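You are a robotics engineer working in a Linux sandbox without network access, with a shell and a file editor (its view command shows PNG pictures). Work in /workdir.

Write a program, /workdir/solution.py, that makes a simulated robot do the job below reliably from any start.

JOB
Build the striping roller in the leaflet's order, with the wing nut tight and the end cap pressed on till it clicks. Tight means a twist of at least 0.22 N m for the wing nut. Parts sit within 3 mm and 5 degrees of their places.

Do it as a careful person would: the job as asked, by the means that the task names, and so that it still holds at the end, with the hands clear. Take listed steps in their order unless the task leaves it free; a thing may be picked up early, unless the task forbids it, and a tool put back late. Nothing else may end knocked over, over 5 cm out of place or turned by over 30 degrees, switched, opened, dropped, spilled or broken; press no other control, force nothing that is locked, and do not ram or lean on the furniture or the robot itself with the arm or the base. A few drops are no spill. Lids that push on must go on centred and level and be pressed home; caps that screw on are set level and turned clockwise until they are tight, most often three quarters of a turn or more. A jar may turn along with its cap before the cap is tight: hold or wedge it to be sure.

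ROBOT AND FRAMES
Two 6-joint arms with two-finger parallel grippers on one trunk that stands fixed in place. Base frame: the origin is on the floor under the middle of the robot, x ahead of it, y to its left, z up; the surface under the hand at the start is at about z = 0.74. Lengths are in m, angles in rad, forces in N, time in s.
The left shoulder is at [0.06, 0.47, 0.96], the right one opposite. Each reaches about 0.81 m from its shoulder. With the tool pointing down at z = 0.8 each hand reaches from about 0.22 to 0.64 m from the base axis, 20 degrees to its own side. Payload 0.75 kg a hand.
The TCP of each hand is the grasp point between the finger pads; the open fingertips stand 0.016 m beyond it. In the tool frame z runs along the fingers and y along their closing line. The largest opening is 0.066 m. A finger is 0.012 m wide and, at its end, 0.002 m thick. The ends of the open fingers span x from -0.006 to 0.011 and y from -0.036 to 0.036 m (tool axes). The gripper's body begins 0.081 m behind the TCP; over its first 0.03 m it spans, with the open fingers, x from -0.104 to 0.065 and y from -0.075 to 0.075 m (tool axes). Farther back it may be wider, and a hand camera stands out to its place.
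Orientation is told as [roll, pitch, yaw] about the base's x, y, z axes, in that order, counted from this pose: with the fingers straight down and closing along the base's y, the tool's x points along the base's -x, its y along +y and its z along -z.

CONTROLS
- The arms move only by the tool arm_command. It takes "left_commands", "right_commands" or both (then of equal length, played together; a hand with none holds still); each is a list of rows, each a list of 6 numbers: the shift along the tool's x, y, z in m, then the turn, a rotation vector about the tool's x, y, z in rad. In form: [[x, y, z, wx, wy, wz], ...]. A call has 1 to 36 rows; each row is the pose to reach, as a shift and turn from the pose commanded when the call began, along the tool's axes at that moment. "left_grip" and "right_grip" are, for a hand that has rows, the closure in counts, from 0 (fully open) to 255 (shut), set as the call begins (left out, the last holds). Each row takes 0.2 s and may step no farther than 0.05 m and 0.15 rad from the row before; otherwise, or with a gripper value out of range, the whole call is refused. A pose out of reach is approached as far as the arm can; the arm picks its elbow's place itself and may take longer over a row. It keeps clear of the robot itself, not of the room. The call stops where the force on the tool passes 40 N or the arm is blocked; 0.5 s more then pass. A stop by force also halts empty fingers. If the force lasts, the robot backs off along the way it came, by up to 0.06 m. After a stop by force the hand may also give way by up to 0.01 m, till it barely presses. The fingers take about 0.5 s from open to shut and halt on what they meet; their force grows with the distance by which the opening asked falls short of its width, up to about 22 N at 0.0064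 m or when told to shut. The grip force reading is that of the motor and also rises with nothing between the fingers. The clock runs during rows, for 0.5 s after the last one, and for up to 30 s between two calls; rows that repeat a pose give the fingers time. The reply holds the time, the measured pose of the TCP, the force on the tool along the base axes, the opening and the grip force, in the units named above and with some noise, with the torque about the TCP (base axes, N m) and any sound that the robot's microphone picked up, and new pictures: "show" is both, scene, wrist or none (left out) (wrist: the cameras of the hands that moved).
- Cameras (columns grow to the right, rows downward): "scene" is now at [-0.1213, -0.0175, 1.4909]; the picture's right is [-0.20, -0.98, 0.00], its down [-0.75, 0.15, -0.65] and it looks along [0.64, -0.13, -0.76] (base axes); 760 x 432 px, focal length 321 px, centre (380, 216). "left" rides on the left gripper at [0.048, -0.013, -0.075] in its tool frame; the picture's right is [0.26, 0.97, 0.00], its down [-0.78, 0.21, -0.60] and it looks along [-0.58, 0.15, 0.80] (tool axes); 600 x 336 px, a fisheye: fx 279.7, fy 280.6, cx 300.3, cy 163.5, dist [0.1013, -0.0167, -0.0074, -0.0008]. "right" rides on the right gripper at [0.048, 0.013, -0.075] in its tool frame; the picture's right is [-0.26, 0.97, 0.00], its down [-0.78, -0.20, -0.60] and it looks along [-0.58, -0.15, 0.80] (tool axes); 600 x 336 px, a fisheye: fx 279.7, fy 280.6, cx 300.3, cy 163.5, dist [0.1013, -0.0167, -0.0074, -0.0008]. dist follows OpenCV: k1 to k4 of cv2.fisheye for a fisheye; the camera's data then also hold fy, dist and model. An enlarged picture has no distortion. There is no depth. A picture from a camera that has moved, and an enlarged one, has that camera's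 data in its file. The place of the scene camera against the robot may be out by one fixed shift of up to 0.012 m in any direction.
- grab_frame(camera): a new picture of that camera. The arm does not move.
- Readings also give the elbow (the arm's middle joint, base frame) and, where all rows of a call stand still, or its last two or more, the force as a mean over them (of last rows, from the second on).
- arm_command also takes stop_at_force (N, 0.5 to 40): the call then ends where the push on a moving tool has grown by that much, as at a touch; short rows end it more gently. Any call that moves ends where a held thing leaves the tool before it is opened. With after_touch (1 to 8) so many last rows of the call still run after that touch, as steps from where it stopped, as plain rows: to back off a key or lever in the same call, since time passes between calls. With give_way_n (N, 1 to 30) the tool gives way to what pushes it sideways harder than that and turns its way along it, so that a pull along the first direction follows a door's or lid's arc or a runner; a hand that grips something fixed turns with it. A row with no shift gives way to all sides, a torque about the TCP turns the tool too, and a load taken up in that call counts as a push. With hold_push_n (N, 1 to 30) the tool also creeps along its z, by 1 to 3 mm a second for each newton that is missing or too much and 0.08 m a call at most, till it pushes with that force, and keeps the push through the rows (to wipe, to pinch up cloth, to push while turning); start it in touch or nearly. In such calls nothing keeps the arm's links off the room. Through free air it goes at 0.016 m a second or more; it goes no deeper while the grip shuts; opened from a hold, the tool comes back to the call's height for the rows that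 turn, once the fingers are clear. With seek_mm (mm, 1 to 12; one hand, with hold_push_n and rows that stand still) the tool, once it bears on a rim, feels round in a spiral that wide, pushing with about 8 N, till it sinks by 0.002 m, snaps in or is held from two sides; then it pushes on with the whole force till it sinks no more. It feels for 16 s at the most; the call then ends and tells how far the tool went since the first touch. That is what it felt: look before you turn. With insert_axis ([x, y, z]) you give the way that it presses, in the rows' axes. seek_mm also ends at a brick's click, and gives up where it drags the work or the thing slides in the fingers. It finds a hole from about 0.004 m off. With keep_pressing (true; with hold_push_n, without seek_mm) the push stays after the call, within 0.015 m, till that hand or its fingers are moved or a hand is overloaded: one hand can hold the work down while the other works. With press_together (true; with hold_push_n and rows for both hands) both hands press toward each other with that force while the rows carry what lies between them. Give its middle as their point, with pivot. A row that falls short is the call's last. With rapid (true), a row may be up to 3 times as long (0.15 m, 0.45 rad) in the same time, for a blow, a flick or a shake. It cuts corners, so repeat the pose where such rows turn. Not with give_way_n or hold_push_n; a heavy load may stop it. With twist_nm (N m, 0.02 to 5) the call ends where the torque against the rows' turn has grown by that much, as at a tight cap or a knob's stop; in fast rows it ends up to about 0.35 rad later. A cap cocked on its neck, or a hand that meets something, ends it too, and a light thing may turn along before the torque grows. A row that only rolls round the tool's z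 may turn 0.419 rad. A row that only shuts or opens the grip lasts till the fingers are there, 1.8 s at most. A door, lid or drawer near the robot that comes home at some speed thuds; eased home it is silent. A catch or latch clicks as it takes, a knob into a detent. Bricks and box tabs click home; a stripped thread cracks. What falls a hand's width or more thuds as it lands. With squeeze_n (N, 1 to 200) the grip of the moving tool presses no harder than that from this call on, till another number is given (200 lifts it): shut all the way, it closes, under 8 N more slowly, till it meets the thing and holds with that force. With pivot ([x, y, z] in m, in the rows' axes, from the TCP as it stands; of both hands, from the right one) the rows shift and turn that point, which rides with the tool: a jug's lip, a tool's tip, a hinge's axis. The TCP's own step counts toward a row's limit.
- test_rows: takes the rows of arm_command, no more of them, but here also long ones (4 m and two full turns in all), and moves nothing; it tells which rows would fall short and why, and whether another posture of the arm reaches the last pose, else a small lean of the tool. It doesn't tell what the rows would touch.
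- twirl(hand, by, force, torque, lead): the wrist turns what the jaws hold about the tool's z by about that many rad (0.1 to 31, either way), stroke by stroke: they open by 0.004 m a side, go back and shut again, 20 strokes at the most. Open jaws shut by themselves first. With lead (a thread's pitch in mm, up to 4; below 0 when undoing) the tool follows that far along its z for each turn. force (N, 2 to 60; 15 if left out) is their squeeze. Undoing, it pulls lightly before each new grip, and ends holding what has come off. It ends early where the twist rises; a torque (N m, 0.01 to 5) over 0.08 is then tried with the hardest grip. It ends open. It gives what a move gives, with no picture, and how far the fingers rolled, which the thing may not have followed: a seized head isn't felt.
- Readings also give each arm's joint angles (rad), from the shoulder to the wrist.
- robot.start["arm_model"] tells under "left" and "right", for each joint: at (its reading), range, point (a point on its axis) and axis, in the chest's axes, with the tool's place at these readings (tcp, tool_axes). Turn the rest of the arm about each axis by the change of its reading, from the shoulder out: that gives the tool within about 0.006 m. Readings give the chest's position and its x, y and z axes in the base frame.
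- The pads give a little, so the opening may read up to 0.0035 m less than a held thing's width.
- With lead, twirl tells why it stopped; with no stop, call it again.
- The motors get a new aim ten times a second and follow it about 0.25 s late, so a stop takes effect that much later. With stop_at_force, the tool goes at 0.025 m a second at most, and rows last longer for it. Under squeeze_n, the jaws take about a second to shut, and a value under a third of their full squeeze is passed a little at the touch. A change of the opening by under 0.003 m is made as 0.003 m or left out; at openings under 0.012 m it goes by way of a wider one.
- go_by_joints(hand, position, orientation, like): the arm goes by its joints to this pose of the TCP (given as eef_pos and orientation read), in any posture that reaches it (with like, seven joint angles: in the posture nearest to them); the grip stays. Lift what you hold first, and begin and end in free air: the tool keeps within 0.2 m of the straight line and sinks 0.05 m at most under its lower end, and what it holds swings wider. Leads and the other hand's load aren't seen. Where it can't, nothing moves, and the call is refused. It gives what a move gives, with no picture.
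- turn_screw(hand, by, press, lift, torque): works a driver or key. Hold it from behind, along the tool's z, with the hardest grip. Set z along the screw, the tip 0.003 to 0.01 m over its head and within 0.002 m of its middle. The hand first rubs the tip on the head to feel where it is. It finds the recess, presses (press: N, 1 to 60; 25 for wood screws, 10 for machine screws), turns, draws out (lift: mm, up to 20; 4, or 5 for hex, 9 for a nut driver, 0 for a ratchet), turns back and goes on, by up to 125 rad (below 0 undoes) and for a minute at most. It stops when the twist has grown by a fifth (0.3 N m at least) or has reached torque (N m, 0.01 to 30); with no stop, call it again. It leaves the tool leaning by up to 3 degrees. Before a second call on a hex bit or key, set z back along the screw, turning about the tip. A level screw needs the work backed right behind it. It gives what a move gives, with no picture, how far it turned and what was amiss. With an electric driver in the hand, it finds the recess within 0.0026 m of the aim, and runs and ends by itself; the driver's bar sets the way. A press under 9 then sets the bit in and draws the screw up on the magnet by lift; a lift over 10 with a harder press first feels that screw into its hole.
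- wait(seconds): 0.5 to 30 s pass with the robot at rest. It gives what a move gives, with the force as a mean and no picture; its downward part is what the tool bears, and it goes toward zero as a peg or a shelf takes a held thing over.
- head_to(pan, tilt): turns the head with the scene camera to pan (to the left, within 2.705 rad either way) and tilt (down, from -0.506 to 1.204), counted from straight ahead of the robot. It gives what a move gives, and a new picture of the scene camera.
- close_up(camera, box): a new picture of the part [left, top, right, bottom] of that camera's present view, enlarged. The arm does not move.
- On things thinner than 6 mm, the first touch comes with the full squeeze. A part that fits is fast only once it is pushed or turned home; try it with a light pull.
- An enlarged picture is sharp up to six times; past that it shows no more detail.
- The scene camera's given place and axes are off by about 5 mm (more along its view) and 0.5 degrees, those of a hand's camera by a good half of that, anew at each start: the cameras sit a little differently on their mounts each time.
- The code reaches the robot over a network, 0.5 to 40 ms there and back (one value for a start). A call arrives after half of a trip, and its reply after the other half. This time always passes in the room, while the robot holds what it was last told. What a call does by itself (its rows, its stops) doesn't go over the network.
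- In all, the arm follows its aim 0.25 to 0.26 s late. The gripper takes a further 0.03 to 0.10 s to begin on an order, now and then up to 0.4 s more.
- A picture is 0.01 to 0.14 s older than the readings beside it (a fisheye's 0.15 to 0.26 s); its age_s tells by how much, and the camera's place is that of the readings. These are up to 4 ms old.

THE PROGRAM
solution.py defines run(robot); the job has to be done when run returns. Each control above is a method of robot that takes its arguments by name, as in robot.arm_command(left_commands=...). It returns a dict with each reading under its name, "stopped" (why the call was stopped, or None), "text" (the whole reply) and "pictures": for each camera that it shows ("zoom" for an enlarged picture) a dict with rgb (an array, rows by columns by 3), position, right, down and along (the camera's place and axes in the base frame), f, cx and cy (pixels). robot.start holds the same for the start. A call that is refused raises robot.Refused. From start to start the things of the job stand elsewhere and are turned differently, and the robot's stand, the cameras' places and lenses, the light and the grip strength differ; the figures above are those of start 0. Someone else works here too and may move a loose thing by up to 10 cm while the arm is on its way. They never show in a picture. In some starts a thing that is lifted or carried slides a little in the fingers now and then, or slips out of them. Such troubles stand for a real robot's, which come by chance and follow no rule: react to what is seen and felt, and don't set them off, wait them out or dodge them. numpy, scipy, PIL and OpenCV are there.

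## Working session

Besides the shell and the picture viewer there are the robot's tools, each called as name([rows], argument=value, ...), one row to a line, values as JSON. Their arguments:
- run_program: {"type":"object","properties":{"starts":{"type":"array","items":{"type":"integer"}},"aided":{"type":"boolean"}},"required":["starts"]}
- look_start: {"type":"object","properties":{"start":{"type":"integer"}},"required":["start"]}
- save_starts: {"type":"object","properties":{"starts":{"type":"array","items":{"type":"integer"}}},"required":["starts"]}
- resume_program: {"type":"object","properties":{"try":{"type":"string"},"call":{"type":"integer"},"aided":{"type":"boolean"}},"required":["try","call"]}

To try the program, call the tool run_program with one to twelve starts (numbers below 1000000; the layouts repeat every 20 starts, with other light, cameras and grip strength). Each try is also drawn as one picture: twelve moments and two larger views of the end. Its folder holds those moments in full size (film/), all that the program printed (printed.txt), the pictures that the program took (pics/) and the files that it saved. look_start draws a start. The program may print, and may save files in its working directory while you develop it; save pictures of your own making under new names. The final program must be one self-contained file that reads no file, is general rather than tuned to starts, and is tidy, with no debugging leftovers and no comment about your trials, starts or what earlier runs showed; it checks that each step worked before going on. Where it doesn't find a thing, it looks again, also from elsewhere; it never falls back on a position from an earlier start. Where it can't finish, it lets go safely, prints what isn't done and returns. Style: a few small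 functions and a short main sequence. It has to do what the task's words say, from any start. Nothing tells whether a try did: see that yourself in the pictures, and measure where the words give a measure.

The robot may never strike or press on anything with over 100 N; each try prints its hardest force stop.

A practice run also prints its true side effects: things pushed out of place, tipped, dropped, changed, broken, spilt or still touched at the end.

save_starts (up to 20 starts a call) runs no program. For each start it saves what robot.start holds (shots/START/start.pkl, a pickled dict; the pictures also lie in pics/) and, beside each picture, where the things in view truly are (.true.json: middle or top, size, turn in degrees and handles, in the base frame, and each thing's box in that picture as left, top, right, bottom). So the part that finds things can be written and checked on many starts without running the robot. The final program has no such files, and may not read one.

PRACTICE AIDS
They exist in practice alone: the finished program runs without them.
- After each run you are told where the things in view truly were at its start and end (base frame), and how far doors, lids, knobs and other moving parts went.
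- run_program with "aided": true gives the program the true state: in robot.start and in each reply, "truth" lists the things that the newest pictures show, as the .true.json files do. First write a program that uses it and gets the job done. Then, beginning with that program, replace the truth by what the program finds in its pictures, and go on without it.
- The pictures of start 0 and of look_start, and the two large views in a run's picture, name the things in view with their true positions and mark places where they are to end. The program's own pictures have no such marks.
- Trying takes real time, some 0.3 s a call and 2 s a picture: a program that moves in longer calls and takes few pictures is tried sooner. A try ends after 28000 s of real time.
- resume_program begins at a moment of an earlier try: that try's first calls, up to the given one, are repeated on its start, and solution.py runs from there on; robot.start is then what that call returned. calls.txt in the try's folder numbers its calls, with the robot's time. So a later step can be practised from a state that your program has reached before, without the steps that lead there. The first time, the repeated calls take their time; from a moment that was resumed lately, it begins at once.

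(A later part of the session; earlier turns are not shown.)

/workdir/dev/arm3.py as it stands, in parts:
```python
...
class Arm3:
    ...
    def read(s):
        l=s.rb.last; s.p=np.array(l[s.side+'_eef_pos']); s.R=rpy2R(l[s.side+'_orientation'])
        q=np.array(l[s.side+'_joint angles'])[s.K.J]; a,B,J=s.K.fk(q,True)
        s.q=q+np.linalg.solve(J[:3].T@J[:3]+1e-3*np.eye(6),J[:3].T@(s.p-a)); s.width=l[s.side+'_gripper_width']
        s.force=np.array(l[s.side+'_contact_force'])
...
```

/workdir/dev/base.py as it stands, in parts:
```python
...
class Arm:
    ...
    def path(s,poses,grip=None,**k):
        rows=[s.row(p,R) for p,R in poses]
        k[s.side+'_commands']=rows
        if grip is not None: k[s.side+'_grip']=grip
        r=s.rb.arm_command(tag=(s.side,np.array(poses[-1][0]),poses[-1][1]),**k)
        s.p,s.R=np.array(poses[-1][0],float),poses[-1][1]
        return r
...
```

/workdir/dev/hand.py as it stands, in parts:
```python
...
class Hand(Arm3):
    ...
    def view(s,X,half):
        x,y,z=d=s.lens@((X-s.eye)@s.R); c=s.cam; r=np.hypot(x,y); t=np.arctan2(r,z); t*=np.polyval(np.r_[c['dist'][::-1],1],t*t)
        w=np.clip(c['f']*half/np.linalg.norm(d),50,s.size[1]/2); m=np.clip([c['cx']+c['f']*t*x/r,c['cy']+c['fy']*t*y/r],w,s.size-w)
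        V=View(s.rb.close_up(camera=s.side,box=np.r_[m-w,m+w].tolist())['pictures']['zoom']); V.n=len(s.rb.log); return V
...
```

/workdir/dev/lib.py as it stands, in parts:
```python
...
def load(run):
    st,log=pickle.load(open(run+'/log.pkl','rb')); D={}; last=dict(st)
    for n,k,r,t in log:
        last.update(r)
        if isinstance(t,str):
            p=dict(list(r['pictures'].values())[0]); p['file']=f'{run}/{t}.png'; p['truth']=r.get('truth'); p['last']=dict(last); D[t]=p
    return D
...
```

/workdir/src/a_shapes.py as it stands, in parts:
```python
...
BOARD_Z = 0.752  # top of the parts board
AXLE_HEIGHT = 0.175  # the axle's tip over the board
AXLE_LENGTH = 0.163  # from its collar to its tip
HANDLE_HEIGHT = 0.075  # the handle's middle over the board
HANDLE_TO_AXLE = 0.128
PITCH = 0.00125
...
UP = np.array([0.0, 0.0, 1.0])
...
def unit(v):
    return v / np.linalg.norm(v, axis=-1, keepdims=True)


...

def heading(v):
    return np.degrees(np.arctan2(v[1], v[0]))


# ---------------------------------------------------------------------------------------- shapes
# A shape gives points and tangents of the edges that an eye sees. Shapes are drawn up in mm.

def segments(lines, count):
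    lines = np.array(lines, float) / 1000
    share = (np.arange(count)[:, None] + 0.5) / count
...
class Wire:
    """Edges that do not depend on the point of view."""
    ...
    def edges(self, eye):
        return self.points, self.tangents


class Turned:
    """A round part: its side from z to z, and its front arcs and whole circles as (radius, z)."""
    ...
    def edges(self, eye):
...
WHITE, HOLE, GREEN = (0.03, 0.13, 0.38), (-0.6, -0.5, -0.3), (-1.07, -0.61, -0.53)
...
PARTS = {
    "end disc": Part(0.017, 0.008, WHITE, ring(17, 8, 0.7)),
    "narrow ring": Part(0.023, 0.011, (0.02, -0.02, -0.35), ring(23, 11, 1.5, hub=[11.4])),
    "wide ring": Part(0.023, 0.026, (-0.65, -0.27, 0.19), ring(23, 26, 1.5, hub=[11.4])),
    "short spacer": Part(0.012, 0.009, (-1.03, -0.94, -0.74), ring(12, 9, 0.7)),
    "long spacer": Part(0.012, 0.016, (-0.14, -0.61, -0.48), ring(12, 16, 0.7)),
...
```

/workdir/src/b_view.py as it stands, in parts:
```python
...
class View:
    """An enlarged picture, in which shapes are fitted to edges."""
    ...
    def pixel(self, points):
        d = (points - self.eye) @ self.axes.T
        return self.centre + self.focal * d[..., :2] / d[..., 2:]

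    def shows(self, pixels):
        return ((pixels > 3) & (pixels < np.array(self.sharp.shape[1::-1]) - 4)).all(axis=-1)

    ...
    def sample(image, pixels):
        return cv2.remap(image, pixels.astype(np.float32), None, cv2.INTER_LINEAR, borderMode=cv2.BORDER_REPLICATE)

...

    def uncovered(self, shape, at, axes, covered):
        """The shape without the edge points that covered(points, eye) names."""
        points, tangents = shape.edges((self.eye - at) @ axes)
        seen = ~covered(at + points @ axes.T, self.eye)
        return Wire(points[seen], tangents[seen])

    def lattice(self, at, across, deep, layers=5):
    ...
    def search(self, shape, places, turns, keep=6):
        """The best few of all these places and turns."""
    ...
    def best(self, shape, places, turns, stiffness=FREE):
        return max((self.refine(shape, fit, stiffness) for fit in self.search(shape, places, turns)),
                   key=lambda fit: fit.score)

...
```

```bash
cd /workdir; sed -n 1,200p dev/vis.py | grep -n -A22 "^def locate"; grep -h "far\|fingers\|survey" runs/024_start[123]/log.txt | cut -c1-110 | head -70
```

```text
87:def locate(V,shape,c,R,across,deep,lean,yaws=(0,),hide=None,keep=6,stiff=0.002):
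88-    z=unit((c-V.eye)*[1,1,0]); x=np.cross(z,UP); L=lean if np.ndim(lean) else [-lean,0,lean] if lean else [0]
89-    turns=[turn(a*z+b*x)@R@turn(y*UP) for a in L for b in ([0] if shape is SHAPES['axle'] else L) for y in yaws]
90-    C=V.search(shape,lattice(c,V.eye,across,deep,0.001,9 if deep>0.02 and shape is SHAPES['axle'] else 5),turns,0.0008,keep)
91-    return max((V.refine(shape,c,R,hide=hide,stiff=0.04 if shape is SHAPES['axle'] else stiff) for _,c,R in C),key=lambda f:f[0])
92-PITCH=0.00125
93-def on_thread(V,c,R):
94-    """Moves a rod's tip to the distance and height at which the thread's ripple shows."""
95-    eye=(V.eye-c)@R; a=np.arctan2(eye[1],eye[0])+np.linspace(-0.7,0.7,7)[:,None]; z=np.arange(-0.07,0.04,0.0002)
96-    P=np.stack(np.broadcast_arrays(0.004*np.cos(a),0.004*np.sin(a),z),-1)
97-    g=V.sample(V.pixel(c+P@R.T),V.fine).mean(0); g=g-ndi.gaussian_filter1d(g,4)
98-    scales=np.arange(0.8,1.25,0.005); waves=g*np.exp(2j*np.pi*z*scales[:,None]/PITCH); j=np.abs(waves.sum(1)).argmax()
99-    A=np.abs(ndi.gaussian_filter1d(waves[j],6)); A=A/(A+0.3*A.max()+1e-9); n=int(122/scales[j])
100-    k=np.r_[np.full(40,-1.),np.ones(n),np.full(40,-1.)]; m=np.correlate(A-0.3,k,'valid')/len(k); i=m.argmax()
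101-    return V.eye+(c+(z[i+40+n]+0.0017)*R[:,2]-V.eye)*scales[j],m[i]
102-def find_axle(V,c,R,across,deep,leans,bare=0.06):
103-    ax=Shape(4,(-1000*min(bare,0.06),-1.7),SHAPES['axle'].circles); z=unit((c-V.eye)*[1,1,0]); out=[]
104-    C=V.search(ax,lattice(c,V.eye,across,deep,0.001,9),[turn(a*z)@R for a in leans],0.0008)
105-    for _,c,Q in C:
106-        out.append((*on_thread(V,c,Q),Q))
107-    b,m,P=max(out,key=lambda f:f[1])
108-    sc,c,Q=locate(V,ax,b,P,0.002,0.001,0.02,stiff=0.04) if m>0.26 else max((V.refine(ax,c,Q,stiff=0.04) for _,c,Q in C),key=lambda f:f[0])
109-    return sc,c,Q,sc,m
right fingers 0.84 [ 7.0378 -2.4634 14.7368]
left fingers 0.86 [ 3.7982  1.2628 18.2407]
  survey left 0.77 0.31 [ -0.8674  20.2654 -14.4524] [-0.0005  0.0543  0.9985]
  survey left 0.76 0.3 [ -0.9607  19.2702 -12.4127] [0.0039 0.0637 0.998 ]
  survey right 0.75 0.3 [ 10.7452 -24.9909  -0.5615] [-0.0046 -0.124   0.9923]
  survey right 0.8 0.34 [ -2.9883 -13.5547   7.7089] [-0.0056 -0.1166  0.9932]
  survey right 0.82 0.34 [-3.3908 -8.6974  5.7867] [-0.003  -0.1212  0.9926]
  far right disc 0.72 [ 12.4326 -13.0923   4.7604] [ 0.066  -0.0687  0.9955]
  far right narrow 0.77 [ 10.2383 -14.9097   4.6486] [ 0.055  -0.0653  0.9963]
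  far left short 0.75 [ 8.4825 16.339  -8.6468] [0.0707 0.0185 0.9973]
  far right short 0.7 [ 10.5439 -13.2752   4.9675] [ 0.0739 -0.0692  0.9949]
  far left narrow 0.76 [ 7.9052 13.7043 -8.9246] [0.0708 0.0287 0.9971]
  far right narrow 0.75 [  9.4309 -12.0614   5.4563] [ 0.069  -0.0737  0.9949]
  far right long 0.7 [ 12.1837 -13.4667   4.4099] [ 0.0701 -0.0493  0.9963]
  far right wide 0.82 [ 11.7464 -16.0549   3.8773] [ 0.0498 -0.0591  0.997 ]
  far right long 0.72 [ 11.1775 -13.2605   4.9784] [ 0.0735 -0.0581  0.9956]
  far left narrow 0.76 [ 6.4257 11.0059 -8.9671] [0.0705 0.0426 0.9966]
  far right narrow 0.75 [ 10.4286 -13.8779   5.1936] [ 0.0673 -0.068   0.9954]
  far left short 0.75 [ 7.1627 14.4921 -8.1904] [0.0666 0.0238 0.9975]
  far right short 0.71 [ 10.5228 -13.5234   5.3854] [ 0.0742 -0.0696  0.9948]
  far left narrow 0.79 [ 5.4382 11.4607 -9.2299] [0.0642 0.0445 0.9969]
  far right narrow 0.77 [ 10.9025 -13.75     5.1568] [ 0.0662 -0.0672  0.9955]
  far left disc 0.79 [ 8.4272 12.0936 -9.311 ] [0.0725 0.0244 0.9971]
  far right disc 0.73 [ 10.2112 -12.3082   4.3936] [ 0.0668 -0.0728  0.9951]
right fingers 0.74 [11.2665  4.6729 12.0594]
left fingers 0.87 [ 6.5902 -1.4974 15.5284]
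  survey left 0.82 0.26 [ 3.6164 -0.1135 -4.5629] [0.0005 0.0022 1.    ]
  survey left 0.58 0.33 [-1.9353 -0.1185 -3.4047] [ 0.0027 -0.0111  0.9999]
  survey right 0.8 0.32 [ -2.6554  13.2727 -10.8884] [0.0053 0.0444 0.999 ]
  survey right 0.72 0.33 [-6.7163 10.6518 -7.02  ] [0.0088 0.0532 0.9985]
  survey right 0.81 0.32 [-6.2307  7.904  -5.591 ] [0.0142 0.0539 0.9984]
  far right disc 0.72 [-11.4485  -2.9709  -7.9494] [-0.0126  0.0498  0.9987]
  far right narrow 0.76 [-13.1735   0.2527  -6.7271] [0.0007 0.0464 0.9989]
  far left short 0.71 [ 1.4222  2.0854 -1.2074] [ 0.025  -0.0179  0.9995]
  far right short 0.68 [-15.9873  -5.5526  -4.2401] [0.0189 0.0699 0.9974]
  far left narrow 0.82 [ 0.4766  1.8466 -1.8615] [ 0.025  -0.0125  0.9996]
  far right narrow 0.75 [-12.1595  -1.8719  -7.4895] [-0.0063  0.049   0.9988]
  far right long 0.73 [29.7299 45.154  -9.1857] [0.0003 0.0489 0.9988]
  far right wide 0.79 [-13.2831   0.773   -7.2808] [0.0046 0.0438 0.999 ]
  far right long 0.68 [-13.9113  -4.8284  -7.4301] [-0.0033  0.0604  0.9982]
  far left narrow 0.81 [ 0.9617  2.1755 -1.4746] [ 0.0266 -0.0085  0.9996]
  far right narrow 0.75 [-11.7888  -2.0468  -7.2423] [-0.0066  0.0493  0.9988]
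  far left short 0.68 [ 0.4493  1.1364 -1.3167] [ 0.0308 -0.0131  0.9994]
  far right short 0.66 [-16.068   -5.9143  -3.9368] [0.0204 0.0679 0.9975]
  far left narrow 0.81 [ 1.3114  1.2475 -1.58  ] [ 0.0272 -0.0094  0.9996]
  far right narrow 0.75 [-11.6433  -2.028   -7.106 ] [-0.0066  0.0487  0.9988]
  far left disc 0.83 [ 1.1234  1.834  -1.9106] [ 0.0216 -0.0128  0.9997]
  far right disc 0.7 [-11.4932  -1.2733  -8.4925] [-0.0097  0.0453  0.9989]
right fingers 0.68 [ 8.8723  0.5124 19.2996]
left fingers 0.85 [ 7.8105  0.9299 10.0883]
  survey left 0.78 0.26 [-0.5267  1.9148 -6.8268] [0.0005 0.02   0.9998]
  survey left 0.79 0.31 [-6.054   1.479  -6.0934] [0.0048 0.0175 0.9998]
  survey right 0.74 0.33 [ -0.1873  17.2229 -15.0755] [0.0098 0.1026 0.9947]
  survey right 0.75 0.32 [ 2.2243 12.1461 -9.854 ] [0.0135 0.1114 0.9937]
  survey right 0.79 0.32 [ 2.0009  5.6352 -8.6098] [0.0192 0.1145 0.9932]
  far right disc 0.75 [ -3.913    1.6373 -12.3427] [-0.0644  0.0821  0.9945]
  far right disc 0.64 [ -7.0174   4.2493 -11.0119] [-0.0432  0.0889  0.9951]
  far right narrow 0.78 [ -8.1396   5.359  -10.738 ] [-0.0401  0.0795  0.996 ]
  far left short 0.67 [-5.8065 -4.6891 -2.8097] [0.0456 0.008  0.9989]
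  far right short 0.68 [-9.7526 -1.8607 -7.8891] [-0.0303  0.1028  0.9942]
  far left narrow 0.78 [-5.7028 -2.1913 -2.8665] [0.0411 0.0047 0.9991]
  far right narrow 0.76 [ -5.0271   2.0085 -11.121 ] [-0.0589  0.0842  0.9947]
  far right long 0.74 [ 30.9464  54.2132 -12.698 ] [-0.0438  0.0731  0.9964]
  far right wide 0.83 [ -8.0386   4.9608 -10.8752] [-0.0362  0.0752  0.9965]
  far right long 0.69 [ -8.7617   2.2095 -10.2012] [-0.0483  0.081   0.9955]
  far left narrow 0.79 [-5.1522 -4.5838 -2.8224] [0.0415 0.0117 0.9991]
  far right narrow 0.76 [ -5.8509   1.8241 -11.6836] [-0.0558  0.0843  0.9949]
  far left short 0.66 [-5.4409 -5.81   -2.6128] [0.0451 0.0089 0.9989]
  far right short 0.67 [ -6.5286   0.2125 -10.0938] [-0.0485  0.0944  0.9944]
  far left narrow 0.75 [-4.7557 -6.2736 -2.34  ] [0.0405 0.0185 0.999 ]
```

```bash
cd /workdir; sed -n 1,60p runs/024_start2/log.txt | cut -c1-170; python3 - <<'E'
import pickle
st,log=pickle.load(open('runs/030_start2/log.pkl','rb')) if __import__('os').path.exists('runs/030_start2/log.pkl') else pickle.load(open('runs/024_start2/log.pkl','rb'))
seen=set()
for n,k,r,t in log:
    if n not in seen:
        seen.add(n); print(n,list(r.keys())); print('   ',r['text'][:0])
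print([ (t) for t in log[-1][2].get('truth',[]) if t['name'] in('wing nut','end cap','roller frame')])
E
```

```text
right fingers 0.74 [11.2665  4.6729 12.0594]
left fingers 0.87 [ 6.5902 -1.4974 15.5284]
  survey left 0.82 0.26 [ 3.6164 -0.1135 -4.5629] [0.0005 0.0022 1.    ]
  survey left 0.58 0.33 [-1.9353 -0.1185 -3.4047] [ 0.0027 -0.0111  0.9999]
  survey right 0.8 0.32 [ -2.6554  13.2727 -10.8884] [0.0053 0.0444 0.999 ]
  survey right 0.72 0.33 [-6.7163 10.6518 -7.02  ] [0.0088 0.0532 0.9985]
  survey right 0.81 0.32 [-6.2307  7.904  -5.591 ] [0.0142 0.0539 0.9984]
disc
  far right disc 0.72 [-11.4485  -2.9709  -7.9494] [-0.0126  0.0498  0.9987]
  held 0.71 0.0324 [ 0.4225 -0.0922  0.7914] [-0.0081  0.0405  0.9991] ([0.384, 0.027, 0.807], 1, -135.0)
   0 [0.76 0.75 0.61 0.63] e [ 0.1 -1.5] gap 16.2 lean [ 1.3 -0. ] T [  2.   -2.1 -16. ] 1
     settle 4
   1 [0.79 0.91 0.56 0.66] e [1.7 0. ] gap 0.3 lean [ 0.5 -0.3] T [ 3.9  0.2 -0. ] 1
     settle 14
   2 [0.78 0.91 0.57 0.62] e [ 0.8 -0.1] gap -0.1 lean [ 0.4 -0.3] T [ 3.3 -0.5 -0. ] 1
     settle 6
   3 [0.78 0.9  0.56 0.59] e [0.2 0.1] gap 1.1 lean [ 0.8 -0.6] T [ 2.6 -1.3 -1. ] 1
     peck 8 [-0.7  0.3 -4.1] [ -0.4  -1.1 -12.5]
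   4 [0.75 0.89 0.5  0.64] e [0.2 0.7] gap -8.4 lean [ 1.  -0.3] T [2.5 0.1 8. ] 1
   >> 84 ['heard: thud']
  let go [(0.768, 'end disc', [0.605, -0.039], 0, -175.0)]
narrow
  far right narrow 0.76 [-13.1735   0.2527  -6.7271] [0.0007 0.0464 0.9989]
  near 0 0.45
  held 0.77 0.0449 [0.491  0.1537 0.6982] [0.0016 0.0398 0.9992] ([0.374, -0.092, 0.809], 1, -135.0)
   0 [0.84 0.79 0.55 0.7 ] e [0.  0.5] gap 17.0 lean [ 0.7 -0. ] T [  3.3  -0.5 -17.5] 1
     settle 2
   1 [0.85 0.86 0.56 0.65] e [0.8 0.2] gap 4.3 lean [0.6 0.2] T [ 3.3 -0.5 -4.5] 1
     peck 6 [-0.6 -0.3 -4.5] [ 1.6  0.1 -7.9]
   2 [0.85 0.85 0.53 0.69] e [-0.9  0. ] gap -3.8 lean [ 1. -0.] T [ 1.1 -0.1  3.5] 1
  let go [(0.777, 'narrow foam ring', [0.605, -0.038], 0, -123.0)]
short
  far left short 0.71 [ 1.4222  2.0854 -1.2074] [ 0.025  -0.0179  0.9995]
  held 0.78 0.0214 [-0.524   0.2163 -0.0615] [ 0.024  -0.0082  0.9997] ([0.589, 0.228, 0.807], 0, -136.0)
  put 7 0.00019999999999997797
  post 0.84 0.32 [ 0.4562 -0.2714 -0.1603] [ 0.0066 -0.0017  1.    ]
  far right short 0.68 [-15.9873  -5.5526  -4.2401] [0.0189 0.0699 0.9974]
  held 0.81 0.0228 [ 0.7853 -0.2012  0.4768] [-0.0183  0.0522  0.9985] ([0.396, 0.014, 0.808], 0, -164.0)
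   0 [0.74 0.7  0.47 0.72] e [0.1 0.3] gap 17.6 lean [1.5 0.4] T [  1.9  -0.7 -17.5] 1
   1 [0.72 0.91 0.45 0.73] e [-0.   1.1] gap 7.0 lean [-0. -0.] T [ 1.7  0.7 -7.5] 0
     peck 5 [-0.2 -0.3 -2.8] [ -0.5  -0.2 -13.1]
   2 [0.71 0.96 0.38 0.6 ] e [0.4 0.3] gap -9.2 lean [-0.7 -0.1] T [ 1.9 -0.7  9.5] 1
  let go [(0.787, 'short spacer', [0.605, -0.039], 0, -177.0)]
narrow
  far left narrow 0.82 [ 0.4766  1.8466 -1.8615] [ 0.025  -0.0125  0.9996]
  held 0.83 0.0442 [ 0.6107 -0.0169 -0.1282] [ 0.0226 -0.0174  0.9996] ([0.659, 0.195, 0.807], 0, -134.0)
  put 7 -0.000300000000000078
  post 0.84 0.32 [-0.0502 -0.0727 -0.0631] [ 0.0091 -0.0042  0.9999]
  far right narrow 0.75 [-12.1595  -1.8719  -7.4895] [-0.0063  0.049   0.9988]
  held 0.79 0.0446 [ 0.0794 -0.001   0.5539] [-0.0134  0.0469  0.9988] ([0.4, 0.011, 0.808], 0, -162.0)
   0 [0.83 0.85 0.56 0.69] e [0.6 0.4] gap 13.9 lean [1.5 0.1] T [  2.5   0.1 -13.5] 1
   1 [0.83 0.88 0.56 0.68] e [1.  0.7] gap 7.5 lean [ 0.2 -0.2] T [ 2.5  0.1 -7.5] 0
     peck 5 [ 0.4 -0.4  0.4] [ 0.2 -0.3 -9.9]
   2 [0.82 0.88 0.49 0.69] e [-0.5  0.5] gap -6.7 lean [-0.  -0.3] T [ 1.1 -0.1  6.5] 0
  let go [(0.797, 'narrow foam ring', [0.604, -0.039], 0, -167.0)]
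long
  far right long 0.73 [29.7299 45.154  -9.1857] [0.0003 0.0489 0.9988]
  held 0.82 0.0223 [0.8202 0.3211 2.8077] [-0.0071  0.038   0.9993] ([0.334, -0.024, 0.812], 1, -135.0)
   0 [0.74 0.83 0.47 0.71] e [ 0.9 -0.6] gap 11.4 lean [0.7 0.5] T [  2.6  -1.3 -11. ] 1
     settle 2
go_by_joints ['stopped', 'text', 'clock', 'left_eef_pos', 'left_orientation', 'left_contact_force', 'left_wrist_torque', 'left_gripper_width', 'left_gripper_force', 'left_joint angles', 'left_elbow', 'right_eef_pos', 'right_orientation', 'right_contact_force', 'right_wrist_torque', 'right_gripper_width', 'right_gripper_force', 'right_joint angles', 'right_elbow', 'chest position', 'chest axes', 'head pan, tilt', 'truth', 'pictures']
    
close_up ['stopped', 'text', '1.91 times; it has an f, cx and cy of its own', 'truth', 'pictures']
    
arm_command ['stopped', 'text', 'clock', 'left_eef_pos', 'left_orientation', 'left_contact_force', 'left_wrist_torque', 'left_gripper_width', 'left_gripper_force', 'left_joint angles', 'left_elbow', 'right_eef_pos', 'right_orientation', 'right_contact_force', 'right_wrist_torque', 'right_gripper_width', 'right_gripper_force', 'right_joint angles', 'right_elbow', "left joints allow a turn about the tool's z of", 'chest position', 'chest axes', 'head pan, tilt', 'truth', 'pictures']
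    
head_to ['stopped', 'text', 'clock', 'left_eef_pos', 'left_orientation', 'left_contact_force', 'left_wrist_torque', 'left_gripper_width', 'left_gripper_force', 'left_joint angles', 'left_elbow', 'right_eef_pos', 'right_orientation', 'right_contact_force', 'right_wrist_torque', 'right_gripper_width', 'right_gripper_force', 'right_joint angles', 'right_elbow', 'chest position', 'chest axes', 'head pan, tilt', 'truth', 'pictures']
    
grab_frame ['stopped', 'text', 'taken', 'truth', 'pictures']
    
[{'name': 'wing nut', 'centre': [0.387, -0.01, 0.761], 'size': [0.042, 0.018, 0.017], 'yaw': -126.0, 'tilt': 90, 'foot_top_z': [0.745, 0.776]}, {'name': 'end cap', 'centre': [0.431, 0.071, 0.76], 'size': [0.016, 0.016, 0.016], 'yaw': -135.0, 'tilt': 0, 'foot_top_z': [0.752, 0.768]}, {'name': 'roller frame', 'centre': [0.541, -0.103, 0.84], 'size': [0.198, 0.026, 0.175], 'yaw': -135.0, 'tilt': 0, 'foot_top_z': [0.752, 0.927]}]
```

```bash
cd /workdir; ls runs | tail -12; for k in runs/030_start*; do echo $k; grep -v "^  *[0-9]* \[" $k/log.txt | cut -c1-200 | sed -n 8,22p; done; sed -n 1,30p runs/030_start2/log.txt | cut -c1-160 | tail -18
```

```text
024_start3
025_start2
026_start2
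027_start2
028_start2
029_start2
030_start1
030_start2
030_start4
030_start5
030_start6
030_start7
runs/030_start1
  far left nut 0.78 [ 1.7474  8.4776 -3.0206] [ 0.0447 -0.0012  0.999 ] -87
  held 0.64 0.0172 [-0.4618 -5.1986  1.6132] [-0.0464  0.0928  0.9946] ([0.489, 0.127, 0.813], 9, -135.0)
  put 5 0.00539999999999996
  post 0.72 0.3 [ 3.9875 -2.9537 -1.1247] [0.0432 0.0321 0.9986]
  far right nut 0.76 [ 11.4131 -13.7336   4.8733] [ 0.0594 -0.0619  0.9963] 9
  held 0.41 0.003 [12.9328 -2.043   7.7828] [0.1704 0.0049 0.9854] ([0.393, -0.01, 0.807], 4, -126.0)
  far right nut 0.75 [ 10.1057 -12.7328   4.6533] [ 0.0648 -0.0724  0.9953] 4
  held 0.65 0.0172 [-0.2661  0.172   0.3049] [ 0.0516 -0.0676  0.9964] ([0.395, -0.012, 0.81], 1, -125.0)
     settle 3
     settle 8
     settle 6
     peck 5 [-0.3 -0.3 -1.7] [ -0.2  -0.3 -13. ]
  let go [(0.916, 'wing nut', [0.605, -0.039], 0, -141.0)]
nut [0.69 0.14] [ -2.6022   3.5213 -20.1743] -3.7607399747981276 0.0015951594867638814
0 128 [0.71 0.13] wing 94 gap -0.61 [ 0.2 -1.8 -0.4] [ -0.5 -26.8   8.6] ([0.605, -0.039, 0.916], 0, -141.0) ([0.541, 0.181, 0.756], 0, -135.0) 166.1
runs/030_start2
  far left nut 0.75 [-0.8082  0.8048  0.7509] [0.0135 0.0011 0.9999] -84
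  held 0.67 0.017 [-0.6791 -7.2265  4.7316] [-0.0044  0.0237  0.9997] ([0.488, 0.126, 0.811], 3, -135.0)
  put 5 0.007799999999999918
  post 0.71 0.31 [ 1.0319 -0.7987 -0.3938] [ 0.008 -0.004  1.   ]
  far right nut 0.36 [-8.979  49.6366  1.413 ] [-0.0132 -0.126   0.9919] 37
  near 0.035 0.3
  near 0.014 0.28
  near 0 0.44
  held 0.31 0.0 [ 0.1379  1.9831 -4.1298] [-0.0773 -0.0834  0.9935] ([0.405, -0.002, 0.761], 90, -134.0)
  far right nut 0.35 [-4.2657 51.9116  2.0631] [ 0.0163 -0.1402  0.99  ] 36
  near 0.035 0.3
  near 0.014 0.28
  near 0 0.36
  held 0.24 0.0 [ 3.0373 -4.0261  2.765 ] [ 0.035  -0.241   0.9699] ([0.404, -0.003, 0.761], 90, -134.0)
  far right nut 0.4 [ -2.2702  24.149  -21.1583] [0.1033 0.0472 0.9935] 20
runs/030_start4
  far left nut 0.74 [3.6116 6.1334 0.4911] [-0.0373 -0.0396  0.9985] -77
  held 0.57 0.0168 [-0.6127 -3.905   0.4058] [-0.0633  0.0414  0.9971] ([0.486, 0.128, 0.812], 7, -135.0)
  put 5 0.006800000000000028
  post 0.68 0.32 [-0.5727  0.4528  0.0946] [-0.0607 -0.0767  0.9952]
  far right nut 0.33 [ -9.1547  21.0192 -12.7801] [-0.0083  0.1166  0.9931] -21
  near 0.035 0.27
  near 0.014 0.27
  near 0 0.29
  held 0.16 0.0115 [ 5.0609 16.5066  4.6221] [-0.0584  0.1062  0.9926] ([0.39, 0.002, 0.76], 0, -75.0)
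SHORT fit
runs/030_start5
  far left nut 0.7 [ 2.6401  7.4559 -0.581 ] [-0.0292 -0.063   0.9976] -77
  held 0.55 0.0169 [-1.3703 -3.7029  0.0267] [-0.087   0.0529  0.9948] ([0.487, 0.129, 0.812], 9, -137.0)
  put 5 0.00660000000000005
  post 0.71 0.33 [-0.2801  0.1134  0.051 ] [-0.066  -0.0871  0.994 ]
  far right nut 0.68 [-0.307  -5.746   3.2591] [0.0056 0.016  0.9999] -15
  held 0.31 0.0029 [-8.3984  0.7119  3.4616] [-0.0287 -0.0125  0.9995] ([0.401, 0.018, 0.81], 2, -124.0)
  far right nut 0.74 [ 1.2748 -7.4323  2.1787] [-0.0123  0.0135  0.9998] -25
  held 0.21 0.0111 [2.1621 7.3069 1.7366] [ 0.0016 -0.0533  0.9986] ([0.409, 0.024, 0.76], 0, -97.0)
SHORT fit
runs/030_start6
  far left nut 0.77 [-1.7557  3.8408  1.5481] [0.0095 0.042  0.9991] -86
  held 0.64 0.017 [-0.247  -4.2514  3.257 ] [0.0093 0.0453 0.9989] ([0.491, 0.128, 0.811], 2, -135.0)
  put 5 0.008399999999999963
  post 0.78 0.32 [-0.992   0.6581  0.3797] [0.0491 0.0337 0.9982]
  far right nut 0.35 [-1.3711 35.5208 22.4559] [ 0.0944 -0.0065  0.9955] 24
  near 0.035 0.3
  near 0.014 0.24
  near 0 0.28
  held 0.19 0.0 [-8.6799  4.1568 -0.5721] [0.0362 0.0723 0.9967] ([0.416, -0.003, 0.759], 135, -139.0)
  far right nut 0.33 [ 8.8687 49.3103 16.7349] [ 0.0777 -0.1939  0.9779] 35
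  near 0.035 0.27
  near 0.014 0.24
  near 0 0.29
  held 0.27 0.0 [-15.7403  -2.1518   9.272 ] [ 0.0749 -0.2219  0.9722] ([0.416, -0.003, 0.759], 135, -139.0)
  far right nut 0.32 [ 0.409  37.7234 20.6599] [0.1324 0.0902 0.9871] 24
runs/030_start7
  far left nut 0.71 [-3.4457  4.9015 -0.9432] [-0.0026 -0.0128  0.9999] -84
  held 0.56 0.017 [-0.4972 -5.278   0.0596] [-0.0779  0.057   0.9953] ([0.486, 0.126, 0.811], 8, -136.0)
  put 5 0.007499999999999951
  post 0.59 0.31 [ 0.1297 -0.2452  0.484 ] [-0.0088  0.0079  0.9999]
  far right nut 0.35 [-18.6257  29.847   27.4997] [0.1219 0.0621 0.9906] 40
  near 0.035 0.29
  near 0.014 0.17
  near 0 0.26
  held 0.22 0.0 [ 2.0684 -5.2559 -8.7573] [ 0.2049 -0.0361  0.9781] ([0.411, -0.009, 0.759], 135, -157.0)
  far right nut 0.34 [-16.7379  34.1346  25.2621] [ 0.1007 -0.0018  0.9949] 31
  near 0.035 0.32
  near 0.014 0.29
  near 0 0.28
  held 0.24 0.0 [-7.0501  2.9812 -1.808 ] [ 0.05   -0.0176  0.9986] ([0.411, -0.009, 0.759], 135, -157.0)
  far right nut 0.34 [ 3.2671 54.2537 13.5914] [-0.0039  0.0942  0.9955] -20
  near 0.035 0.3
  near 0.014 0.28
  near 0 0.44
  held 0.31 0.0 [ 0.1379  1.9831 -4.1298] [-0.0773 -0.0834  0.9935] ([0.405, -0.002, 0.761], 90, -134.0)
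  far right nut 0.35 [-4.2657 51.9116  2.0631] [ 0.0163 -0.1402  0.99  ] 36
  near 0.035 0.3
  near 0.014 0.28
  near 0 0.36
  held 0.24 0.0 [ 3.0373 -4.0261  2.765 ] [ 0.035  -0.241   0.9699] ([0.404, -0.003, 0.761], 90, -134.0)
  far right nut 0.4 [ -2.2702  24.149  -21.1583] [0.1033 0.0472 0.9935] 20
  near 0.035 0.26
  near 0.014 0.29
  near 0 0.29
  held 0.15 0.0 [16.0727  4.2245  5.7421] [0.1039 0.2073 0.9727] ([0.387, -0.01, 0.761], 90, -126.0)
  far right nut 0.35 [-0.4933 43.5279  8.8463] [0.0356 0.0695 0.9969] 27
  near 0.035 0.3
  near 0.014 0.29
  near 0 0.31
```

```bash
cd /workdir; python3 - <<'E'
s=open('src/a_shapes.py').read()
s=s.replace("HANDLE_TO_AXLE = 0.128","HANDLE_TO_AXLE = 0.125")
s=s.replace('''def heading(v):
    return np.degrees(np.arctan2(v[1], v[0]))
''','''def heading(v):
    return np.degrees(np.arctan2(v[1], v[0]))


def distance_to(points, a, b):
    """From the points to the line that runs from a to b."""
    share = np.clip((points - a) @ (b - a) / ((b - a) @ (b - a) + 1e-12), 0, 1)
    return np.linalg.norm(points - a - share[..., None] * (b - a), axis=-1)
''')
open('src/a_shapes.py','w').write(s)
s=open('src/b_view.py').read()
s=s.replace('''    def uncovered(self, shape, at, axes, covered):
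        """The shape without the edge points that covered(points, eye) names."""
        points, tangents = shape.edges((self.eye - at) @ axes)
        seen = ~covered(at + points @ axes.T, self.eye)
        return Wire(points[seen], tangents[seen])
''','''    def uncovered(self, shape, at, axes, inside):
        """The shape without the edges behind a body; inside tells it for points in the shape's axes."""
        eye = (self.eye - at) @ axes
        points, tangents = shape.edges(eye)
        seen = ~inside(points + unit(eye - points) * np.arange(0, 0.06, 0.001)[:, None, None]).any(axis=0)
        return Wire(points[seen], tangents[seen])
''')
open('src/b_view.py','w').write(s)
E
cat > src/c_scene.py <<'E'
# ------------------------------------------------------------------------------ the scene camera

CELL = 0.002  # size of a pixel in the plan of the table
PLAN = np.dstack(np.meshgrid(np.arange(0.05, 0.95, CELL), np.arange(-0.6, 0.6, CELL), indexing="ij"))
TINT = np.float32([[0.33, 0.33, 0.33], [2.0, -2.0, 0], [0, 1.6, -1.6]]).T  # makes hue count more than shade
HEAD_POSES = [(0.0, 0.8), (0.0, 1.05), (0.35, 0.85), (-0.35, 0.85)]  # pan and tilt in rad
Thing = namedtuple("Thing", "name at radius height score")


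def plan_of(view):
    """The picture laid onto the board's plane, the colours of its ground, and where the board is."""
    pixels = view.pixel(np.dstack([PLAN, np.full(PLAN.shape[:2], BOARD_Z)]))
    plan, shown = view.sample(view.sharp, pixels), view.shows(pixels)
    ground = cv2.medianBlur(np.uint8(100 * (plan - 3.3)), 51) / np.float32(100) + np.float32(3.305)
    wood = cv2.blur((2 * ground[..., 0] - ground[..., 2]) * shown, (61, 61))
    seed = np.unravel_index(wood.argmax(), wood.shape)
    alike = np.uint8(shown & (np.linalg.norm((ground - ground[seed]) @ TINT, axis=2) < 0.33))
    regions = cv2.connectedComponents(cv2.erode(alike, np.ones((7, 7))))[1]
    board = cv2.fillConvexPoly(0 * alike, cv2.convexHull(cv2.findNonZero(np.uint8(regions == regions[seed]))), 1)
    return np.where(shown[..., None], plan, ground) @ TINT, ground @ TINT, board > 0


def slant_at(view, at):
    """How far the plan shifts a point here for each metre of its height."""
    return (at[:2] - view.eye[:2]) / (view.eye[2] - BOARD_Z)


def sprite(strokes):
    """A small plan painted with round strokes (from, to, radius, colour), and the area that counts."""
    half = int(max(np.abs([a, b]).max() + radius for a, b, radius, _ in strokes) / CELL) + 4
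    grid = np.dstack(np.mgrid[-half:half + 1, -half:half + 1]) * CELL
    image, area = np.zeros((*grid.shape[:2], 3)), np.zeros(grid.shape[:2])
    for a, b, radius, colour in strokes:
        depth = radius - distance_to(grid, a, b)
        image += np.clip(0.5 + depth / CELL, 0, 1)[..., None] * (colour @ TINT - image)
        area = np.maximum(area, depth > -0.007)
    return cv2.GaussianBlur(np.float32(image), (0, 0), 0.6), np.float32(area)


def best_match(plan, cell, sprites):
    """How well (0 to 1), where near this cell and by which sprite the plan is matched best."""
    found = []
    for index, (image, area) in enumerate(sprites):
        size = len(image) + 20
        patch = cv2.getRectSubPix(plan, (size, size), (float(cell[1]), float(cell[0])))
        overlap, own = cv2.matchTemplate(patch, image, cv2.TM_CCORR), (image ** 2).sum()
        there = cv2.matchTemplate((patch ** 2).sum(axis=2), area, cv2.TM_CCORR)
        gain = np.clip(overlap / own, 0.7, 1.4)
        _, score, _, (j, i) = cv2.minMaxLoc(2 * gain * overlap / (there + gain ** 2 * own))
        found.append((score, PLAN[tuple(cell)] + CELL * np.array([i - 10, j - 10]), index))
    return max(found, key=lambda match: match[0])


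def part_sprites(name, slant):
    """How the part may look in the plan, about its middle."""
    part = PARTS[name]
    top = part.height / 2 * slant
    strokes = [(-top, top, part.radius, np.array(part.colour) - 0.25), (top, top, part.radius, part.colour)]
    if name.endswith("ring"):
        strokes.append((top, top, 0.0114, WHITE))
    if name != "end cap":
        strokes.append((top, top, 0.0042, HOLE))
    if name != "wing nut":
        return [sprite(strokes)]
    wings = [0.017 * np.array([np.cos(a), np.sin(a)]) for a in np.radians(np.arange(0, 180, 20))]
    return [sprite([(top - w, top + w, 0.004, part.colour)] + strokes) for w in wings]


def find_parts(view, frame):
    """What may be loose parts on the board, best first; one place can have several names."""
    plan, ground, board = plan_of(view)
    plan -= ground
    for piece in frame:
        shade = piece.at[:2], piece.at[:2] + piece.height * slant_at(view, piece.at)
        board &= distance_to(PLAN, *shade) > piece.radius + 0.012
    unusual = cv2.GaussianBlur(np.linalg.norm(plan, axis=2), (0, 0), 5)
    things = []
    for cell in np.argwhere(board & (unusual > 0.08) & (unusual == cv2.dilate(unusual, np.ones((7, 7))))):
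        slant = slant_at(view, PLAN[tuple(cell)])
        for name, part in PARTS.items():
            score, at, _ = best_match(plan, cell, part_sprites(name, slant))
            things.append(Thing(name, np.r_[at - part.height / 2 * slant, BOARD_Z], part.radius, part.height, score))
    return [thing for thing in sorted(things, key=lambda thing: -thing.score) if thing.score > 0.45 and all(
        thing.score > other.score - 0.06 or not overlap(thing, other) for other in things)]


def overlap(one, other):
    return np.linalg.norm(one.at - other.at) < max(one.radius, other.radius) + 0.012


def find_frame(view):
    """The frame as a row of upright pieces, the axle first; empty if it is not seen."""
    plan, _, board = plan_of(view)
    plan -= np.median(plan[board], axis=0)
    near = cv2.dilate(np.uint8(board), np.ones((41, 41)))
    green = cv2.GaussianBlur(np.exp(-((plan - GREEN @ TINT) ** 2).sum(axis=2) / 0.2), (0, 0), 12) * near
    ways = [np.array([np.cos(a), np.sin(a)]) for a in np.radians(np.arange(0, 180, 5))]
    score, at, way = best_match(plan, np.unravel_index(green.argmax(), green.shape),
                                [sprite([(-0.05 * w, 0.05 * w, 0.016, GREEN)]) for w in ways])
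    handle = np.r_[at - HANDLE_HEIGHT * slant_at(view, at), BOARD_Z + AXLE_HEIGHT]
    around = np.array([(x, y, 0) for x in range(-20, 21) for y in range(-20, 21)]) / 1000
    ends = np.vstack([handle + np.r_[side * HANDLE_TO_AXLE * ways[way], 0] + around for side in (-1, 1)])
    axle = view.search(Turned(4, (-1000 * AXLE_LENGTH, 0)), ends, [np.eye(3)], keep=1)[0]
    if score < 0.4 or axle.score < 0.4:
        return []
    foot, toward = axle.at - AXLE_HEIGHT * UP, unit(handle - axle.at)
    return [Thing("axle", foot, 0.025, AXLE_HEIGHT, axle.score)] + [
        Thing("handle", foot + d * toward, 0.02, HANDLE_HEIGHT + 0.02, score) for d in np.arange(0.03, 0.19, 0.025)]


E
cat > /tmp/s3.py <<'E'
import pickle,time
for f in ('a_shapes','b_view','c_scene'): exec(open(f'/workdir/src/{f}.py').read())
np.set_printoptions(precision=3,suppress=True,linewidth=170)
NM={'narrow foam ring':'narrow ring','wide foam ring':'wide ring'}
for k in range(10):
    st,log=pickle.load(open(f'runs/016_start{k}/log.pkl','rb')); r=[x[2] for x in log if x[3]=='scene2'][0]; p=dict(r['pictures']['zoom']); p['rgb']=cv2.imread(f'runs/016_start{k}/scene2.png')[:,:,::-1].copy()
    V=View(p); t0=time.time(); F=find_frame(V); t1=time.time(); T=find_parts(V,F); TT=[(NM.get(t['name'],t['name']),np.array(t['centre'])) for t in r['truth'] if NM.get(t['name'],t['name']) in PARTS]
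    good=[]; bad=[]; E=[]
    for n,c in TT:
        m=[t for t in T if t.name==n and np.linalg.norm((c-t.at)[:2])<0.035]; good.append(max([t.score for t in m]+[0])); E+=[(t.at-c)[:2] for t in m[:1]]
    bad=[(t.name,round(t.score,2),t.at[:2].round(2).tolist()) for t in T if not any(n==t.name and np.linalg.norm((c-t.at)[:2])<0.035 for n,c in TT)]
    print(k,len(T),len(TT),'min %.2f'%min(good),np.mean(E,0)*1000,bad,F[0].at,'%.2f %.2f'%(F[0].score,F[1].score),heading(F[1].at-F[0].at).round(),'%.1f %.1f'%(t1-t0,time.time()-t1))
E
python3 /tmp/s3.py
```

```text
0 17 13 min 0.78 [4.804 2.662] [('short spacer', 0.73, [0.49, 0.13]), ('wide ring', 0.62, [0.81, 0.03]), ('short spacer', 0.61, [0.79, 0.01]), ('wing nut', 0.6, [0.79, 0.01])] [ 0.608 -0.038  0.752] 0.92 0.81 -131.0 0.4 0.4
1 13 13 min 0.81 [-10.621 -11.071] [] [ 0.588 -0.047  0.752] 0.93 0.83 -129.0 0.3 0.4
2 14 13 min 0.79 [6.316 4.337] [('short spacer', 0.74, [0.49, 0.13])] [ 0.608 -0.033  0.752] 0.93 0.83 -131.0 0.3 0.4
3 20 13 min 0.67 [-7.111 -3.902] [('short spacer', 0.64, [0.48, 0.12]), ('wide ring', 0.61, [0.79, 0.03]), ('wide ring', 0.61, [0.79, 0.03]), ('short spacer', 0.6, [0.81, 0.05]), ('short spacer', 0.6, [0.78, 0.01]), ('wing nut', 0.58, [0.81, 0.05]), ('wing nut', 0.57, [0.78, 0.02])] [ 0.593 -0.041  0.752] 0.89 0.80 -130.0 0.3 0.5
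4 14 13 min 0.73 [-7.719 -0.861] [('short spacer', 0.69, [0.48, 0.13])] [ 0.593 -0.037  0.752] 0.91 0.81 -130.0 0.3 0.4
5 15 13 min 0.75 [ 1.434 -0.548] [('wing nut', 0.65, [0.87, 0.11]), ('short spacer', 0.64, [0.87, 0.11])] [ 0.606 -0.037  0.752] 0.92 0.82 -130.0 0.3 0.4
6 13 13 min 0.78 [-3.902  5.405] [] [ 0.592 -0.033  0.752] 0.90 0.82 -130.0 0.3 0.4
7 13 13 min 0.57 [1.903 6.157] [] [ 0.626 -0.034  0.752] 0.92 0.79 -139.0 0.3 0.5
8 13 13 min 0.77 [-2.683 -2.529] [] [ 0.6   -0.041  0.752] 0.90 0.83 -131.0 0.3 0.4
9 17 13 min 0.73 [-7.72 -1.77] [('short spacer', 0.7, [0.48, 0.13]), ('short spacer', 0.64, [0.79, 0.03]), ('wing nut', 0.62, [0.79, 0.03]), ('wide ring', 0.6, [0.82, 0.06])] [ 0.597 -0.039  0.752] 0.93 0.82 -132.0 0.3 0.4
```

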